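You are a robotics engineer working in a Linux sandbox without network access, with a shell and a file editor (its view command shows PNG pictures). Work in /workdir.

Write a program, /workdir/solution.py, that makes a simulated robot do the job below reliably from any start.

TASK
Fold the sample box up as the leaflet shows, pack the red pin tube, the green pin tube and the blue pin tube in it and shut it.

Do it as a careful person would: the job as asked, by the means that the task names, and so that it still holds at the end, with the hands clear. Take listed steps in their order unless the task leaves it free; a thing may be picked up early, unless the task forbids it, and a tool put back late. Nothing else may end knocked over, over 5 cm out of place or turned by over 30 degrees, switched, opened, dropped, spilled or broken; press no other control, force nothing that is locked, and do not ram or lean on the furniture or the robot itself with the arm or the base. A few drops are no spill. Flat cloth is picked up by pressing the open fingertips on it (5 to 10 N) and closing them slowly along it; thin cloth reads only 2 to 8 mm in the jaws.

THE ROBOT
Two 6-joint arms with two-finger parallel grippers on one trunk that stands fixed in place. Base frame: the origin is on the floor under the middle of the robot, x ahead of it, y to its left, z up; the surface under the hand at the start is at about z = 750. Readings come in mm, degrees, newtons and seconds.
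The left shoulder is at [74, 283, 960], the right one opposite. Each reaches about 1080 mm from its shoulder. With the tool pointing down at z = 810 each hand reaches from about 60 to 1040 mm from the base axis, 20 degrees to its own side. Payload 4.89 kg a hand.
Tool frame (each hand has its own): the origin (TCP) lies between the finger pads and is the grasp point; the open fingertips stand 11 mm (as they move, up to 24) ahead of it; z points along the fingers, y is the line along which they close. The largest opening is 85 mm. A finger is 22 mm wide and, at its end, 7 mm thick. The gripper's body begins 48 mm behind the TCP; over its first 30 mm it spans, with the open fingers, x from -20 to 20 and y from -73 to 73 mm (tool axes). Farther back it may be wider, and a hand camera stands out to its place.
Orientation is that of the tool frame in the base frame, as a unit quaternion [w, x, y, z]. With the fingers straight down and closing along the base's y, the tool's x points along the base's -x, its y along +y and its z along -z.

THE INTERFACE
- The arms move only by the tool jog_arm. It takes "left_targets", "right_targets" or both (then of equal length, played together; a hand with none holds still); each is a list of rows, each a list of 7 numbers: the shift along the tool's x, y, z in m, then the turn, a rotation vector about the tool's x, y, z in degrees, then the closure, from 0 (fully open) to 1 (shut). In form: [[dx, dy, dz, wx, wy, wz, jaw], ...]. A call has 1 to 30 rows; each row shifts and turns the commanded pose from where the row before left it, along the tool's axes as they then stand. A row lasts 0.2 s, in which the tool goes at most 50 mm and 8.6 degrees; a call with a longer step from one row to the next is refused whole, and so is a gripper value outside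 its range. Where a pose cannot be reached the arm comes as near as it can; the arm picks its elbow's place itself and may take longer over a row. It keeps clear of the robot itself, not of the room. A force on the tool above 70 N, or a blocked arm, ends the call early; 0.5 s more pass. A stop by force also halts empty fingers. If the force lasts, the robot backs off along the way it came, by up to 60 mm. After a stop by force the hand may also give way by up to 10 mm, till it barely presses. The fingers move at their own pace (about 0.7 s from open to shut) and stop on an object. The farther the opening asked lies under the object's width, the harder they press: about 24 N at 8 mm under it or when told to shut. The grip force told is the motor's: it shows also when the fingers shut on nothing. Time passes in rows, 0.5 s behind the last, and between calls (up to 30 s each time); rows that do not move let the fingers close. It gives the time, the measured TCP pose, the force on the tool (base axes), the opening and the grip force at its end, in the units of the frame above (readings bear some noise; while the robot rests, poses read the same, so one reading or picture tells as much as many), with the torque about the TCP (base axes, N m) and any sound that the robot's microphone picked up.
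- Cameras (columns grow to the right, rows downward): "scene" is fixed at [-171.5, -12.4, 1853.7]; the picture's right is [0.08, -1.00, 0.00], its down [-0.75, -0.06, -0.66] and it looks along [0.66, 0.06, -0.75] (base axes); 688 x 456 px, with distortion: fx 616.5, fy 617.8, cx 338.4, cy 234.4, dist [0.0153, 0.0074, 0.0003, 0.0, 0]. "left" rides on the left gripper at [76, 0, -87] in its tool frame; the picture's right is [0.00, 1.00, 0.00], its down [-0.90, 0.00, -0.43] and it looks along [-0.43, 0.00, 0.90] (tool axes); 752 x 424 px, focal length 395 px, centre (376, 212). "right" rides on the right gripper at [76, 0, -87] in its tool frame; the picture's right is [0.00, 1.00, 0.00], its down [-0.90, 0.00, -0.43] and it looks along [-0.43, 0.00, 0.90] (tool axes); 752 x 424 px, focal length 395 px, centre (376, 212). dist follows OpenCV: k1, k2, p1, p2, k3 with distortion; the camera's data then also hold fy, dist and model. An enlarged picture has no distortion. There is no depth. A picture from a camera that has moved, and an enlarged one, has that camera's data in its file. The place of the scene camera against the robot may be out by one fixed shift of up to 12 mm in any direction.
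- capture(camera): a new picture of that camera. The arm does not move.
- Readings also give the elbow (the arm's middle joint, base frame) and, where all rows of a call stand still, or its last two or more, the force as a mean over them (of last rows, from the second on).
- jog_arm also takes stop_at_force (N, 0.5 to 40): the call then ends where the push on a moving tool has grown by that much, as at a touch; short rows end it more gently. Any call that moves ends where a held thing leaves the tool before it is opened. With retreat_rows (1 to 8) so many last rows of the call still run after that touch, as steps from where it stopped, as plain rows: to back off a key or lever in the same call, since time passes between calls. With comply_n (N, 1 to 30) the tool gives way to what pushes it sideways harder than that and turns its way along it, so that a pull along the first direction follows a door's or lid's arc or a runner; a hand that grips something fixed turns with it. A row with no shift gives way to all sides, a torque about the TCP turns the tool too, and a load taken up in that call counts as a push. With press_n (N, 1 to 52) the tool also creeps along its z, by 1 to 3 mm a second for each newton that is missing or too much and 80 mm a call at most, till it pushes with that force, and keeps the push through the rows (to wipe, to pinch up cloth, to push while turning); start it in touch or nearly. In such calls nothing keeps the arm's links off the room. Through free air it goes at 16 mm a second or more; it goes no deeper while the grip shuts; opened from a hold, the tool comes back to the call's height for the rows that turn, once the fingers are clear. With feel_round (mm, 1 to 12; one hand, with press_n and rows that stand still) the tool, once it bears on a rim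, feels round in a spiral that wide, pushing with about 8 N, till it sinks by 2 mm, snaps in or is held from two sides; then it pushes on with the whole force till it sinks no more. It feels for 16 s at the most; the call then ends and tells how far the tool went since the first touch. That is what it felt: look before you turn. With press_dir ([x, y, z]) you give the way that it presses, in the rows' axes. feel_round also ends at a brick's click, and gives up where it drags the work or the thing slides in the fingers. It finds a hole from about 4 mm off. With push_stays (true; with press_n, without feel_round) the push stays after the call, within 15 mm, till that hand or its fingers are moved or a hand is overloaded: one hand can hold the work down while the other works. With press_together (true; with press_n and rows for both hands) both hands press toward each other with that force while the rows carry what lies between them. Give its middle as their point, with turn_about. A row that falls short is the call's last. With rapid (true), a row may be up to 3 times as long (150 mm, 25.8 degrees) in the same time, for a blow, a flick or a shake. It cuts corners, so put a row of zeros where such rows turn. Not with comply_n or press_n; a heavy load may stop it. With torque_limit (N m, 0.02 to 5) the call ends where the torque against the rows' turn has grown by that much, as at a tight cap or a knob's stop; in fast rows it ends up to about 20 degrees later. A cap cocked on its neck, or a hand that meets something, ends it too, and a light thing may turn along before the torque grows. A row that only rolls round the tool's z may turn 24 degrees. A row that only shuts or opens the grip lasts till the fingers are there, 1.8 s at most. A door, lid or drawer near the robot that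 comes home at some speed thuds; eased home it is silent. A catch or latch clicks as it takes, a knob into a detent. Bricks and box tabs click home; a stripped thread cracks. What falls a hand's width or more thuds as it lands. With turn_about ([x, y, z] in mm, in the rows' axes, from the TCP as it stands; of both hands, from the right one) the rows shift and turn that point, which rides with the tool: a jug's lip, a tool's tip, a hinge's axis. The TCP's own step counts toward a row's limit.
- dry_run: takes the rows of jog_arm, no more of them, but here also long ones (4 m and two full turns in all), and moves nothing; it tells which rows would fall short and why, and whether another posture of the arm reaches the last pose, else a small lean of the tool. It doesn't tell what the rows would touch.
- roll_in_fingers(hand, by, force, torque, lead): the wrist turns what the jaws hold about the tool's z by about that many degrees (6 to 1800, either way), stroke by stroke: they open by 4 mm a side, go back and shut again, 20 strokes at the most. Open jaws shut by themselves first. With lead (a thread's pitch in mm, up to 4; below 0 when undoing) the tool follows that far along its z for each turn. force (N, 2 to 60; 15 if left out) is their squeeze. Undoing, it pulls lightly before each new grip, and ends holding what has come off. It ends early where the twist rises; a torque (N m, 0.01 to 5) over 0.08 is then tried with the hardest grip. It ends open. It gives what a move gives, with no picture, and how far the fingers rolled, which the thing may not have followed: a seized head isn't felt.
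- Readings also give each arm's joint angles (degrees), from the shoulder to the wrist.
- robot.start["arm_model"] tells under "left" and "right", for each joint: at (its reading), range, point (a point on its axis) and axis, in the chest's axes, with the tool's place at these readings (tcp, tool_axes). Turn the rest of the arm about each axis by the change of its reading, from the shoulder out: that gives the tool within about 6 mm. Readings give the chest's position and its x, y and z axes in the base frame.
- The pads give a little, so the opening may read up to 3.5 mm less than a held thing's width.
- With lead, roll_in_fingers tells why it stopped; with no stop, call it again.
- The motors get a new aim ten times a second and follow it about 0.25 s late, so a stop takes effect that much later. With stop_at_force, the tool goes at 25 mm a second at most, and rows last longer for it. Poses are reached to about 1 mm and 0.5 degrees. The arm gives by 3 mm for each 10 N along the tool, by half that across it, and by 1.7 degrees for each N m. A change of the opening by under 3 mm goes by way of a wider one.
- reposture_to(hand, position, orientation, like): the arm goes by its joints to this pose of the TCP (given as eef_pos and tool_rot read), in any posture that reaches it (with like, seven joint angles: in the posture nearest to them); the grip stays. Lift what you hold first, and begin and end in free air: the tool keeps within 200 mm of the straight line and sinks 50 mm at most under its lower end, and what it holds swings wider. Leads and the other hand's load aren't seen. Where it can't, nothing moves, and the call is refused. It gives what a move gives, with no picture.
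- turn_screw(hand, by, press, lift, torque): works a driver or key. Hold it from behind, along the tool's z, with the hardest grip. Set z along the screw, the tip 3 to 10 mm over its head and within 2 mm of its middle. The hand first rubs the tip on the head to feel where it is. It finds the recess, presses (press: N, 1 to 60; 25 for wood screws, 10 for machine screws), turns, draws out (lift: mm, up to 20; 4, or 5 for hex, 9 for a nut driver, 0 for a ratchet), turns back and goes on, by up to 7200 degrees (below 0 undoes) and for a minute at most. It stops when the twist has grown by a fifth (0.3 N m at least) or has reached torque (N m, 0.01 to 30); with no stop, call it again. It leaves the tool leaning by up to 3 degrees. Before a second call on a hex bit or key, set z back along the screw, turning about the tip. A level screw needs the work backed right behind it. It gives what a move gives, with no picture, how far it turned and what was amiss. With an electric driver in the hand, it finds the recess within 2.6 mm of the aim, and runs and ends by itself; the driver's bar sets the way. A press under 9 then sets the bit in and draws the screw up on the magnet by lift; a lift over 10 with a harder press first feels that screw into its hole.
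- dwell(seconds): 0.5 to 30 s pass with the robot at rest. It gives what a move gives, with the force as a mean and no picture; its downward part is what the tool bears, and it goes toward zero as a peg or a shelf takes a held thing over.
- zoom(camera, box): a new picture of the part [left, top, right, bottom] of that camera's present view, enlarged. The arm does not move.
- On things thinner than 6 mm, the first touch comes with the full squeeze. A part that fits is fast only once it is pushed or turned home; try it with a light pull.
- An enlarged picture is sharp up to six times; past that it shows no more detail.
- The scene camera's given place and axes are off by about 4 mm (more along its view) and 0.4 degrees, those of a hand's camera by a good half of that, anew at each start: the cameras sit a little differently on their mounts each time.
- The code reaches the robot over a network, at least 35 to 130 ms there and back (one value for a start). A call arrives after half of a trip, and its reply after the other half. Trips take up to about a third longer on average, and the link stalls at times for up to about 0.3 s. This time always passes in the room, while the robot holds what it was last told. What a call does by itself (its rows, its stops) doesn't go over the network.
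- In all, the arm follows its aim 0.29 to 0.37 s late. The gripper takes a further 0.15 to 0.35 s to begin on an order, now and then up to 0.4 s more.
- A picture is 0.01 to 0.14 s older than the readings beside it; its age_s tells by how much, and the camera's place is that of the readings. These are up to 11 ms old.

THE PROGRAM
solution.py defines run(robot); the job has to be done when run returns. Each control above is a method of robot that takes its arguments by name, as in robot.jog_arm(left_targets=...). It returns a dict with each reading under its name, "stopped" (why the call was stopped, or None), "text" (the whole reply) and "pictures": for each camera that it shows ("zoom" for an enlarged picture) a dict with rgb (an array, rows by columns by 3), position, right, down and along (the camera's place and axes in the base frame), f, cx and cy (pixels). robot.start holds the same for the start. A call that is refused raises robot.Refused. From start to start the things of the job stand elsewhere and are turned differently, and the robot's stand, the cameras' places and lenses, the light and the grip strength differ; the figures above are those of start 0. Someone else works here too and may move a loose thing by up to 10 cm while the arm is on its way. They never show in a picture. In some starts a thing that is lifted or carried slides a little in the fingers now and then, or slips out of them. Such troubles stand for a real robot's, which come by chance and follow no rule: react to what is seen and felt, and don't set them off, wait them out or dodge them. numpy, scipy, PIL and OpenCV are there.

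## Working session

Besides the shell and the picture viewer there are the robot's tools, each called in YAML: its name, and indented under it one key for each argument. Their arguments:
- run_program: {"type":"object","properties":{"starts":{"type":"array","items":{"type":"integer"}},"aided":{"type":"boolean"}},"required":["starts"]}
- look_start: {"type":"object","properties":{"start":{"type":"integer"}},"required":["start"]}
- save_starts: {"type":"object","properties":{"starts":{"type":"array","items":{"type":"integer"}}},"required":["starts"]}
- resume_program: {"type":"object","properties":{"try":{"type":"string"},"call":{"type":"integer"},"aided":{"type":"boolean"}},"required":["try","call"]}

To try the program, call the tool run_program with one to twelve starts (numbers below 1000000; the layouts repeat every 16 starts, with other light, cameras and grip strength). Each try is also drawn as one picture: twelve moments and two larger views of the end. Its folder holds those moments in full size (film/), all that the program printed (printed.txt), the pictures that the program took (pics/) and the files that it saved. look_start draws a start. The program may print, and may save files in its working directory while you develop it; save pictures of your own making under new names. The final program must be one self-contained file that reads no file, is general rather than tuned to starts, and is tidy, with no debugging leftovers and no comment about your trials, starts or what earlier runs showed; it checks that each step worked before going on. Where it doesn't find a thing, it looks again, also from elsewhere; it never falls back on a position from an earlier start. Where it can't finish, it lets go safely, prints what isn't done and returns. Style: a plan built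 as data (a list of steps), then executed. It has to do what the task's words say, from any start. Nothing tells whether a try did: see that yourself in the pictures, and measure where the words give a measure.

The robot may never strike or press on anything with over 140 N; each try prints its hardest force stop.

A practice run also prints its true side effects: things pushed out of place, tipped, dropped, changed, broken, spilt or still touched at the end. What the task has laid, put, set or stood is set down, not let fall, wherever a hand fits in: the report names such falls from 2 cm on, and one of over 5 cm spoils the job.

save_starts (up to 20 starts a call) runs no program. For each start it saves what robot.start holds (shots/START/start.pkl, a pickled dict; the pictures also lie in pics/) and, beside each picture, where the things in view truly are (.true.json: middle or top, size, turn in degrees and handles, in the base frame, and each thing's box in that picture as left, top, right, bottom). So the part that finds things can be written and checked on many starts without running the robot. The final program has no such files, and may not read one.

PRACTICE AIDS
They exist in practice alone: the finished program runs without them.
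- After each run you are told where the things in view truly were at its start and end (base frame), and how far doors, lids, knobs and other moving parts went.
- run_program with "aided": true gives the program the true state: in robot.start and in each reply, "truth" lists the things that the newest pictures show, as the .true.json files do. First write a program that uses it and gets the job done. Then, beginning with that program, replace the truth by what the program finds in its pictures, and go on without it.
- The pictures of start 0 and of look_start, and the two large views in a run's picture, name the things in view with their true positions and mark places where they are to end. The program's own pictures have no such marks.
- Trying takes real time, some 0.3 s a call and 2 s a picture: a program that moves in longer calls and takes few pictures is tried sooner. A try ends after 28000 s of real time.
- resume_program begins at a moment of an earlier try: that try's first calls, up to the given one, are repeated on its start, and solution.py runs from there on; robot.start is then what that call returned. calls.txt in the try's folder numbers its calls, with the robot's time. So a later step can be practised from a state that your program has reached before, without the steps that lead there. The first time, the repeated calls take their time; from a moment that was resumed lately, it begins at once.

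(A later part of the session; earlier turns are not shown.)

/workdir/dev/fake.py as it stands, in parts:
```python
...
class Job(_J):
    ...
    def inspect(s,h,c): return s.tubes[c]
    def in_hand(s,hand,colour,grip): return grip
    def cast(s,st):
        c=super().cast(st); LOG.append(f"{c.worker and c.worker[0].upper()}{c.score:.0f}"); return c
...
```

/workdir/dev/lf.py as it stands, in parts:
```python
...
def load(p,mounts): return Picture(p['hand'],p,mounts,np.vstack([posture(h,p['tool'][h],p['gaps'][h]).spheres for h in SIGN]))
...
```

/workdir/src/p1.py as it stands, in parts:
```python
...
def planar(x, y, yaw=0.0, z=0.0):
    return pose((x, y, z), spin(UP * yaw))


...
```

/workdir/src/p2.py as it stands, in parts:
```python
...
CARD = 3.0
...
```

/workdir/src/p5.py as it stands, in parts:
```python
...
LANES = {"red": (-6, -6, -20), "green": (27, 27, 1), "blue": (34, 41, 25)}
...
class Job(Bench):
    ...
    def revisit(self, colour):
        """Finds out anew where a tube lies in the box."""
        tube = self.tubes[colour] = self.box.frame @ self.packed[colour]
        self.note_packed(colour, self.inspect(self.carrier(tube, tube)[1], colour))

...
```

```bash
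cd /workdir/dev; cat data.py; python3 - <<'E'
import pickle
for f in ('/tmp/a.pkl','/tmp/b.pkl'):
    try: o=pickle.load(open(f,'rb'))
    except Exception as e: print(e); continue
    for r,c,s,res in o:
        if any(abs(v)>20 for x in res for v in x[1].values()): print(r,c,s,[(x[0],{k:round(v) for k,v in x[1].items()},round(x[2],1)) for x in res])
E
```

```text
import pickle,glob,sys,os,re,time
exec(''.join(open(f'/workdir/src/p{i}.py').read()+'\n' for i in range(1,6)))
np.set_printoptions(precision=1, suppress=True, linewidth=200)
SHORT=lambda n:''.join(w[0] for w in n.split()).upper()
def brief(a): return ' '.join(f'{SHORT(n)}{v:.0f}' for n,v in a.items() if abs(v)>1.5)
def shots(run):
    d=glob.glob('/workdir/runs/'+run)[0]; D=pickle.load(open(d+'/data.pkl','rb'))
    fs=sorted((f for f in glob.glob(d+'/pics/*.png') if re.search('(left|right).png',f)),key=lambda f:int(os.path.basename(f).split('_')[0]))
    fs=[f for f in fs if not os.path.basename(f).startswith('000')][-len(D['shots']):]
    assert [s['hand'] for s in D['shots']]==[f.split('_')[-1][:-4] for f in fs],run
    for s,f in zip(D['shots'],fs): s['file']=f; s['mounts']=D['mounts']; s['run']=os.path.basename(d)
    return D['shots']
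def pic(s):
    m=s['nominal']
    return Picture(s['hand'],dict(position=m[:3,3],along=m[:3,2],right=m[:3,0],f=s['focal'],cx=s['centre'][0]+.5,cy=s['centre'][1]+.5,rgb=cv2.imread(s['file'])[...,::-1]),s['mounts'],s['spheres'])
def true_box(s):
    t=s['truth']; b=t['sample box']
    return FLAT.at((*b['centre'][:2],b['yaw'])).folded({n:t[n]['now'] for n in PANELS if n in t and 'now' in t[n]})
def looks(run):
    S=[s for s in shots(run) if s['why'].startswith('look')]
    return list(zip(S[::2],S[1::2]))
def crop(p,box,s,draw=False,size=(400,300),sc=1.6):
    im=cv2.imread(s['file']); c=p.project(box.frame[:3,3]+box.frame[:3,1]*40+UP*20)
    M=np.array([[sc,0,size[0]/2-sc*c[0]],[0,sc,size[1]/2-sc*c[1]]]); im=cv2.warpAffine(im,M,size,flags=cv2.INTER_CUBIC)
    im=(255*(im/255.)**.8).astype(np.uint8)
    if draw:
        for f in box.faces()[1::2]: cv2.polylines(im,[np.int32((p.project(f)*sc+M[:,2])*16)],True,(0,255,0),1,cv2.LINE_AA,4)
    cv2.putText(im,f"{s['run']} {s['call']}",(3,12),0,.4,(0,255,255)); return im
def sheet(ims,c=4):
    while len(ims)%c: ims.append(ims[0]*0)
    cv2.imwrite('/workdir/dev/v.png',np.vstack([np.hstack(ims[i:i+c]) for i in range(0,len(ims),c)]))
class FA:
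    def spheres(s,h): return posture(h,s.aim[h],s.gap[h]).spheres
def job_at(run,step):
    D=pickle.load(open(glob.glob('/workdir/runs/'+run)[0]+'/data.pkl','rb')); st=pickle.loads(next(x for x in D['states'] if x['step'].startswith(step))['state'])
    job=Job.__new__(Job); job.mounts=st['mounts']; job.box=Box(*st['box']); job.leaflet=Leaflet.__new__(Leaflet); job.leaflet.__dict__=st['leaflet']; job.__dict__.update(st['rest']); job.arms=FA(); job.arms.aim=dict(ASIDE); job.arms.gap={h:0 for h in SIGN}; return job
def who(a,b):
    d=np.linalg.norm(a[:, None, :3] - b[None, :, :3], axis=2) - a[:, None, 3] - b[None, :, 3]; return round(d.min()),tuple(map(int,np.unravel_index(d.argmin(),d.shape)))
0 405 roll the front wall over the ears and lock its tabs [(True, {'front wall': 4, 'wall top': -13, 'inner wall': 9}, np.float64(1.3)), (True, {'front wall': 4, 'wall top': -27, 'inner wall': 22}, np.float64(1.3))]
0 781 fold up the right wing [(True, {'right wing': 98}, np.float64(1.1)), (True, {'right wing': 98}, np.float64(1.1))]
0 808 fold up the flap [(True, {'flap': 46}, np.float64(1.2)), (True, {'flap': 46}, np.float64(1.2))]
0 829 raise the lid [(True, {'back wall': 45, 'lid': 6}, np.float64(1.3)), (True, {'back wall': 45, 'lid': 3}, np.float64(1.3))]
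0 942 shut the lid with its wings and flap inside [(True, {'back wall': 2, 'lid': -6, 'flap': 20}, np.float64(1.5)), (True, {'back wall': 0, 'lid': 2, 'flap': -8}, np.float64(1.5))]
0 980 shut the lid with its wings and flap inside [(True, {'back wall': 2, 'lid': -7, 'flap': 22}, np.float64(1.2)), (True, {'back wall': -1, 'lid': 4, 'flap': -7}, np.float64(1.1))]
2 180 fold up the second side [(True, {'right side': 85}, np.float64(1.1)), (True, {'right side': 85}, np.float64(1.1))]
2 233 fold in the right back ear [(True, {'right back ear': 102}, np.float64(1.7)), (True, {'right back ear': 102}, np.float64(1.7))]
2 798 fold up the right wing [(True, {'right wing': 97}, np.float64(1.3)), (True, {'right wing': 97}, np.float64(1.3))]
2 943 shut the lid with its wings and flap inside [(True, {'back wall': 20, 'lid': -23, 'flap': 49}, np.float64(1.6)), (True, {'back wall': 3, 'lid': -4, 'flap': 3}, np.float64(1.4))]
4 448 roll the front wall over the ears and lock its tabs [(True, {'front wall': 2, 'wall top': -7, 'inner wall': 3}, np.float64(2.6)), (True, {'front wall': 2, 'wall top': -22, 'inner wall': 17}, np.float64(2.6))]
4 810 fold up the right wing [(True, {'right wing': 98}, np.float64(2.1)), (True, {'right wing': 98}, np.float64(2.1))]
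4 874 fold up the flap [(True, {'flap': 49}, np.float64(2.8)), (True, {'flap': 50}, np.float64(2.8))]
4 897 raise the lid [(True, {'back wall': 49, 'lid': -5}, np.float64(2.2)), (True, {'back wall': 49, 'lid': -5}, np.float64(2.2))]
4 938 shut the lid with its wings and flap inside [(True, {'back wall': 4, 'lid': 8, 'flap': -23}, np.float64(2.6)), (True, {'back wall': 8, 'lid': -2, 'flap': 4}, np.float64(2.6))]
4 976 shut the lid with its wings and flap inside [(True, {'back wall': 35, 'lid': 1, 'flap': 1}, np.float64(2.7)), (True, {'back wall': 35, 'lid': 1, 'flap': 1}, np.float64(2.7))]
6 443 stand the front wall up [(True, {'front wall': -5, 'wall top': 32, 'inner wall': -28}, np.float64(1.0)), (True, {'front wall': -5, 'wall top': 32, 'inner wall': -28}, np.float64(1.0))]
3 746 fold up the right wing [(True, {'right wing': 96}, np.float64(1.1)), (True, {'right wing': 96}, np.float64(1.1))]
3 773 fold up the flap [(True, {'flap': 56}, np.float64(1.5)), (True, {'flap': 56}, np.float64(1.5))]
3 826 raise the lid [(True, {'back wall': 51, 'lid': -5}, np.float64(1.3)), (True, {'back wall': 51, 'lid': -5}, np.float64(1.2))]
5 398 roll the front wall over the ears and lock its tabs [(True, {'front wall': 2, 'wall top': 17, 'inner wall': -19}, np.float64(1.5)), (True, {'front wall': 2, 'wall top': -21, 'inner wall': 16}, np.float64(1.5))]
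5 790 fold up the right wing [(True, {'right wing': 96}, np.float64(0.9)), (True, {'right wing': 96}, np.float64(0.9))]
5 823 fold up the flap [(True, {'flap': 48}, np.float64(1.0)), (True, {'flap': 48}, np.float64(1.0))]
5 848 raise the lid [(True, {'back wall': 45, 'lid': 6}, np.float64(0.9)), (True, {'back wall': 43, 'lid': 8}, np.float64(0.9))]
5 955 shut the lid with its wings and flap inside [(True, {'back wall': 35, 'lid': -1, 'flap': 4}, np.float64(0.5)), (True, {'back wall': 35, 'lid': -1, 'flap': 4}, np.float64(0.5))]
8 362 stand the front wall up [(True, {'front wall': -5, 'wall top': 14, 'inner wall': -6}, np.float64(1.6)), (True, {'front wall': -4, 'wall top': 21, 'inner wall': -18}, np.float64(1.6))]
8 784 fold up the right wing [(True, {'right wing': 97}, np.float64(2.3)), (True, {'right wing': 97}, np.float64(2.3))]
8 809 fold up the flap [(True, {'flap': 50}, np.float64(1.6)), (True, {'flap': 49}, np.float64(1.6))]
8 832 raise the lid [(True, {'back wall': 36, 'lid': 6}, np.float64(2.3)), (True, {'back wall': 27, 'lid': 15}, np.float64(2.3))]
9 400 roll the front wall over the ears and lock its tabs [(True, {'front wall': 2, 'wall top': -7, 'inner wall': 2}, np.float64(1.6)), (True, {'front wall': 4, 'wall top': -23, 'inner wall': 18}, np.float64(1.6))]
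9 737 fold up the right wing [(True, {'right wing': 97}, np.float64(1.9)), (True, {'right wing': 97}, np.float64(2.0))]
9 764 fold up the flap [(True, {'flap': 50}, np.float64(1.3)), (True, {'flap': 50}, np.float64(1.3))]
9 844 raise the lid [(True, {'back wall': 28, 'lid': 3}, np.float64(1.4)), (True, {'back wall': 28, 'lid': 3}, np.float64(1.4))]
9 916 shut the lid with its wings and flap inside [(True, {'back wall': 35, 'lid': 1, 'flap': 2}, np.float64(2.0)), (True, {'back wall': 35, 'lid': 1, 'flap': 2}, np.float64(2.0))]
```

```bash
cd /workdir/dev; python3 - <<'E'
s=open('fake.py').read()
s=s.replace("    def in_hand(s,hand,colour,grip): return grip\n","    def revisit(s,c): s.packed[c]=planar(0,LANES[c][2],z=CARD)\n")
open('fake.py','w').write(s)
E
timeout 550 ./fk 2>&1 | tail -30; ./mk; cat ../src/t_dev.py
```

```text
0 T-380 T40 T-520 L50 R35 L50 pr drag l [682 132 -50] R50 R45 L42 L19 L35 L50 R50 R50 <<stand the front wall up [52 -2]>> R32 ridge-88/21 pr pr pl drag l [591  31 -50] L46 R46 L42 L36 L42  | t1051 n350 cpu19
1 T-261 T40 T-401 L50 None-inf L50 pr pr drag l [690 123 -47] R50 R45 L42 L17 L35 L50 R50 R50 R32 ridge-88/21 pr pr pl drag l [589  55 -47] L46 R45 L42 L36 L42  | t1058 n359 cpu24
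2 T-294 T154 T-459 L50 R50 L50 pr drag l [696 103 -15] L35 R40 L42 R18 L30 L50 R43 R50 R30 ridge-88/21 pr pr pr drag l [698 -32   0] L46 L39 L42 L36 L42  | t1077 n362 cpu24
3 T-185 T-325 R50 L50 R50 pr pr drag l [635 193 -49] R50 R45 L42 L23 L35 L50 R50 R50 R32 ridge-88/21 pr pr pl drag l [544 114 -49] L46 R46 L42 L36 L42  | t1055 n355 cpu29
4 T-312 T103 T-452 R50 None-inf pr R50 pr drag l [686 134 -46] R50 R45 L42 L16 L35 L50 R50 R50 R32 ridge-88/21 pr pr pl drag l [613 -49 -46] L46 R46 L42 L36 L42  | t1093 n362 cpu19
5 T-233 T40 T-373 L50 R44 L50 R44 R45 L42 L17 L35 L50 R50 R50 R32 ridge-88/21 pr pl pl drag l [575  60 -44] L46 R46 L42 L36 L42  | t994 n327 cpu18
6 T-344 T154 T-484 L50 R50 L50 pr drag l [681 127 -45] R50 R45 L42 R15 L35 L50 R50 R50 R32 ridge-88/21 pr pr pr drag l [607 -32 -45] L46 R46 L42 L36 L42  | t1072 n355 cpu18
7 T-289 T116 T-454 L50 R50 L50 pr pr drag l [687 120 -45] R50 R45 L42 R15 L35 L50 R50 R50 R32 ridge-88/21 pr pr pr drag l [588  49 -45] L46 R45 L42 L36 L42  | t1084 n363 cpu18
8 T-302 T167 T-442 L44 None-inf L44 pr pr drag l [686 138 -47] R50 R45 L42 L17 L35 L50 R50 R50 R32 ridge-88/21 pr pr pl drag l [606 -19 -47] L46 R46 L42 L36 L42  | t1079 n360 cpu18
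10 T-287 T40 T-427 None-inf L46 L46 pr pr drag l [691 124 -44] L50 R45 L42 R15 L35 L50 R50 R50 R32 ridge-88/21 pr pr pr drag l [594  51 -44] L46 L43 L42 L36 L42  | t1084 n362 cpu24
11 T-317 T40 T-457 L50 L38 L50 drag l [631 186 -51] R50 R45 L42 L24 L35 L50 R50 R50 R32 ridge-88/21 pr pr pr drag l [538 111 -51] L46 R46 L42 L36 L42  | t1005 n333 cpu19
12 T-323 T39 T-463 R50 None-inf R50 pr pr pr drag l [635  11 -43] R50 R45 L42 R18 L35 L50 R50 R50 R32 ridge-88/21 pr pr pr drag l [ 631 -110  -43] L46 R46 L42 L36 L42  | t1095 n374 cpu23
13 T-321 T39 T-461 L50 None-inf L50 pr drag l [669 144 -45] R50 R45 L42 L17 L35 L50 R50 R50 R32 ridge-88/21 pr pr pr drag l [584  59 -45] L46 R44 L42 L36 L42  | t1045 n350 cpu20
14 T-319 T154 T-459 L50 R50 L50 pr drag l [668 126 -15] L41 R44 L42 R18 L33 L50 R46 R50 R31 ridge-88/21 pr pr pr drag l [675 -24   2] L46 L39 L42 L36 L42  | t1069 n362 cpu21
15 T-314 T103 T-454 None-inf R50 R50 pr drag l [687 110 315] L50 R45 L42 R15 L35 L50 R50 R50 R32 ridge-88/21 pr pr pr drag l [595 -11 315] L46 R46 L42 L36 L42  | t1055 n350 cpu23


import pickle,sys,time,traceback
np.set_printoptions(precision=1, suppress=True, linewidth=200)
SHORT=lambda n:''.join(w[0] for w in n.split()).upper()
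def brief(a): return ' '.join(f'{SHORT(n)}{v:.0f}' for n,v in a.items() if abs(v)>1.5)
class Proxy:
    def __init__(s,r): s.r=r; s.dry=0; s.n=RESUME['call'] if RESUME else 0; s.Refused=r.Refused; s.start=r.start; s.truth={}; s.fresh={}; s.t=0; s.when={}
    def __getattr__(s,name):
        def call(**kw):
            s.n+=1; r=getattr(s.r,name)(**kw); s.t=r.get('time') or s.t
            if r.get('truth') is not None and r.get('pictures'):
                s.fresh={t['name'].replace('sample box ','').replace('lid wing','wing').replace('lid flap','flap'):t for t in r['truth']}; s.truth.update(s.fresh); s.when.update(dict.fromkeys(s.fresh,s.n))
            if name=='dry_run':
                if 'meet' in r['text']: print('   dry',s.n,r['text'][:150].replace('\n',' '))
                s.dry=1; return r
            if r.get('stopped'): print('   !',s.n,r['stopped'][:110],[r.get(h+'_force') for h in SIGN])
            for l in r['text'].splitlines():
                if l.startswith('heard') or 'short' in l and 'joints allow' not in l: print('   >',s.n,l[:150])
            return r
        return call
    def angles(s): return {n:s.truth[n]['now'] for n in PANELS if n in s.truth and 'now' in s.truth[n] and s.when[n]>=s.n-1}
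    def place(s):
        b=s.truth.get('sample box'); return b and np.array([*b['centre'][:2],b['yaw']])
_Job=Job
class Job(_Job):
    shots=[]; states=[]
    def picture(s,hand):
        p=super().picture(hand); r=s.robot
        s.shots.append(dict(call=r.n,hand=hand,nominal=p.nominal,focal=p.focal,centre=p.centre,spheres=np.vstack([s.arms.spheres(h) for h in SIGN]),aim=dict(s.arms.aim),gap=dict(s.arms.gap),truth=dict(r.truth),fresh=list(r.fresh),box=s.box and tuple(s.box),why=sys._getframe(1).f_code.co_name+'/'+sys._getframe(2).f_code.co_name,step=STEP[0]))
        return p
    def peek(s,tag='',half=170):
        r=s.robot
        if not hasattr(s,'sc'): s.sc=r.capture(camera='scene')['pictures']['scene']
        p=s.sc; d=s.box.frame[:3,3]+UP*30-p['position']; z=d@p['along']; u=p['f']*(d@p['right'])/z+p['cx']; v=p['f']*(d@p['down'])/z+p['cy']; w=p['f']*half/z
        r.zoom(camera='scene',box=[int(max(0,u-w)),int(max(0,v-w*.66)),int(min(687,u+w)),int(min(455,v+w*.66))])
        print('   peek',r.n,tag,brief({n:v for n,v in r.angles().items() if n in r.fresh}),r.place()-s.box.place,[s.arms.force(h).round().tolist() for h in SIGN],[s.arms.opening(h) for h in SIGN])
    def locate(s,pictures):
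        r=s.robot
        if TRUE_FOLDS: s.box=s.box.folded({n:(v if abs(v)>1.5 else 0) for n,v in r.angles().items()})
        t0=time.process_time(); ok=super().locate(pictures)
        print(f'   look {r.n} t{r.t:.0f}',ok,s.box.place,brief(s.box.angles),f'cpu{time.process_time()-t0:.1f}')
        if r.truth: print('      err',wrap(s.box.place-r.place()),' '.join(f'{SHORT(n)}{v:.0f}({s.box.angles[n]-v:+.0f})' for n,v in r.angles().items() if abs(s.box.angles[n]-v)>4))
        return ok
    def follow(s,paths,step=8,turn=8):
        if not (PEEK and STEP[0].startswith(tuple(PEEK.split(',')))): return super().follow(paths,step,turn)
        n=max(map(len,paths.values()))
        if n<16 and "stand" in STEP[0] or n<3: super().follow(paths,step,turn); return s.peek()
        k=4 if n>20 else 2
        for i in range(0,n,k): super().follow({h:p[i:i+k] or p[-1:] for h,p in paths.items()},step,turn); s.peek(f'{i+k}/{n}')
    def cast(s,stroke):
        c=super().cast(stroke)
        if c.worker: print('   cast',round(c.score),c.worker,seen_from(s.box.frame,carried(c.hold,TIP)).round(),'lean',round(wrap(bearing(-c.hold[:2,2])-s.box.place[2])),round(np.degrees(np.arccos(-c.hold[2,2]))))
        return c
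    def inspect(s,hand,colour):
        p=super().inspect(hand,colour); m=s.tubes[colour]; t=s.robot.truth.get(colour+' pin tube')
        print('   tube',s.robot.n,colour,m[:3,3],round(bearing(m[:2,0])),'in box',seen_from(s.box.frame,m[:3,3])[:2],t and ('err',seen_from(m,t['centre']),round(wrap(bearing(m[:2,0])-t['yaw']+180),1)))
        return p
    def ridge_pose(s,hand):
        m=super().ridge_pose(hand); print('   ridge',s.robot.n,'opening',s.arms.opening(OTHER[hand]),seen_from(s.box.frame,carried(m,TIP)).round(),round(s.freedom(hand,[(m,0)]))); return m
    def holds_tube(s,h):
        x=super().holds_tube(h); s.width=s.arms.opening(h) if x else getattr(s,'width',0); return x
    def note_packed(s,c,n):
        super().note_packed(c,n); t=s.robot.truth; print('   packed',s.width,[(k[0],m[:2,3],round((bearing(m[:2,0])+90)%180-90,1),t and seen_from(planar(*s.robot.place()),t[k+' pin tube']['centre'])[:2]) for k,m in s.packed.items()])
STEP=['']
_carry=carry_out
def carry_out(job,step):
    outer=STEP[0]; STEP[0]=step.name
    if RESUME and not RESUME.get('on'):
        if step.name!=RESUME['step']: return True
        RESUME['on']=True; st=pickle.loads(RESUME['state'])
        job.mounts.update(st['mounts']); job.box=Box(*st['box']); job.leaflet=Leaflet.__new__(Leaflet); job.leaflet.__dict__=st['leaflet']; job.__dict__.update(st['rest']); job.surveyed=True
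    if STOP and step.name.startswith(STOP): raise SystemExit
    print('##',job.robot.n,step.name)
    if job.leaflet: job.states.append(dict(call=job.robot.n,step=step.name,state=pickle.dumps(dict(mounts=job.mounts,box=tuple(job.box),leaflet=job.leaflet.__dict__,rest={k:v for k,v in job.__dict__.items() if k not in ('robot','arms','mounts','box','leaflet','sc')}))))
    JOB[:]=[job]
    try: return _carry(job,step)
    finally:
        STEP[0]=outer
        if step.name.startswith('bring'): print('##',job.robot.n,outer)
_run=run; JOB=[]
def run(robot):
    out=sys.stdout; sys.stdout=open('log.txt','w')
    try: _run(Proxy(robot))
    except SystemExit: pass
    except Exception: print(traceback.format_exc())
    sys.stdout.close(); sys.stdout=out
    pickle.dump(dict(shots=Job.shots,states=Job.states,mounts=JOB and JOB[0].mounts),open('data.pkl','wb'))
```

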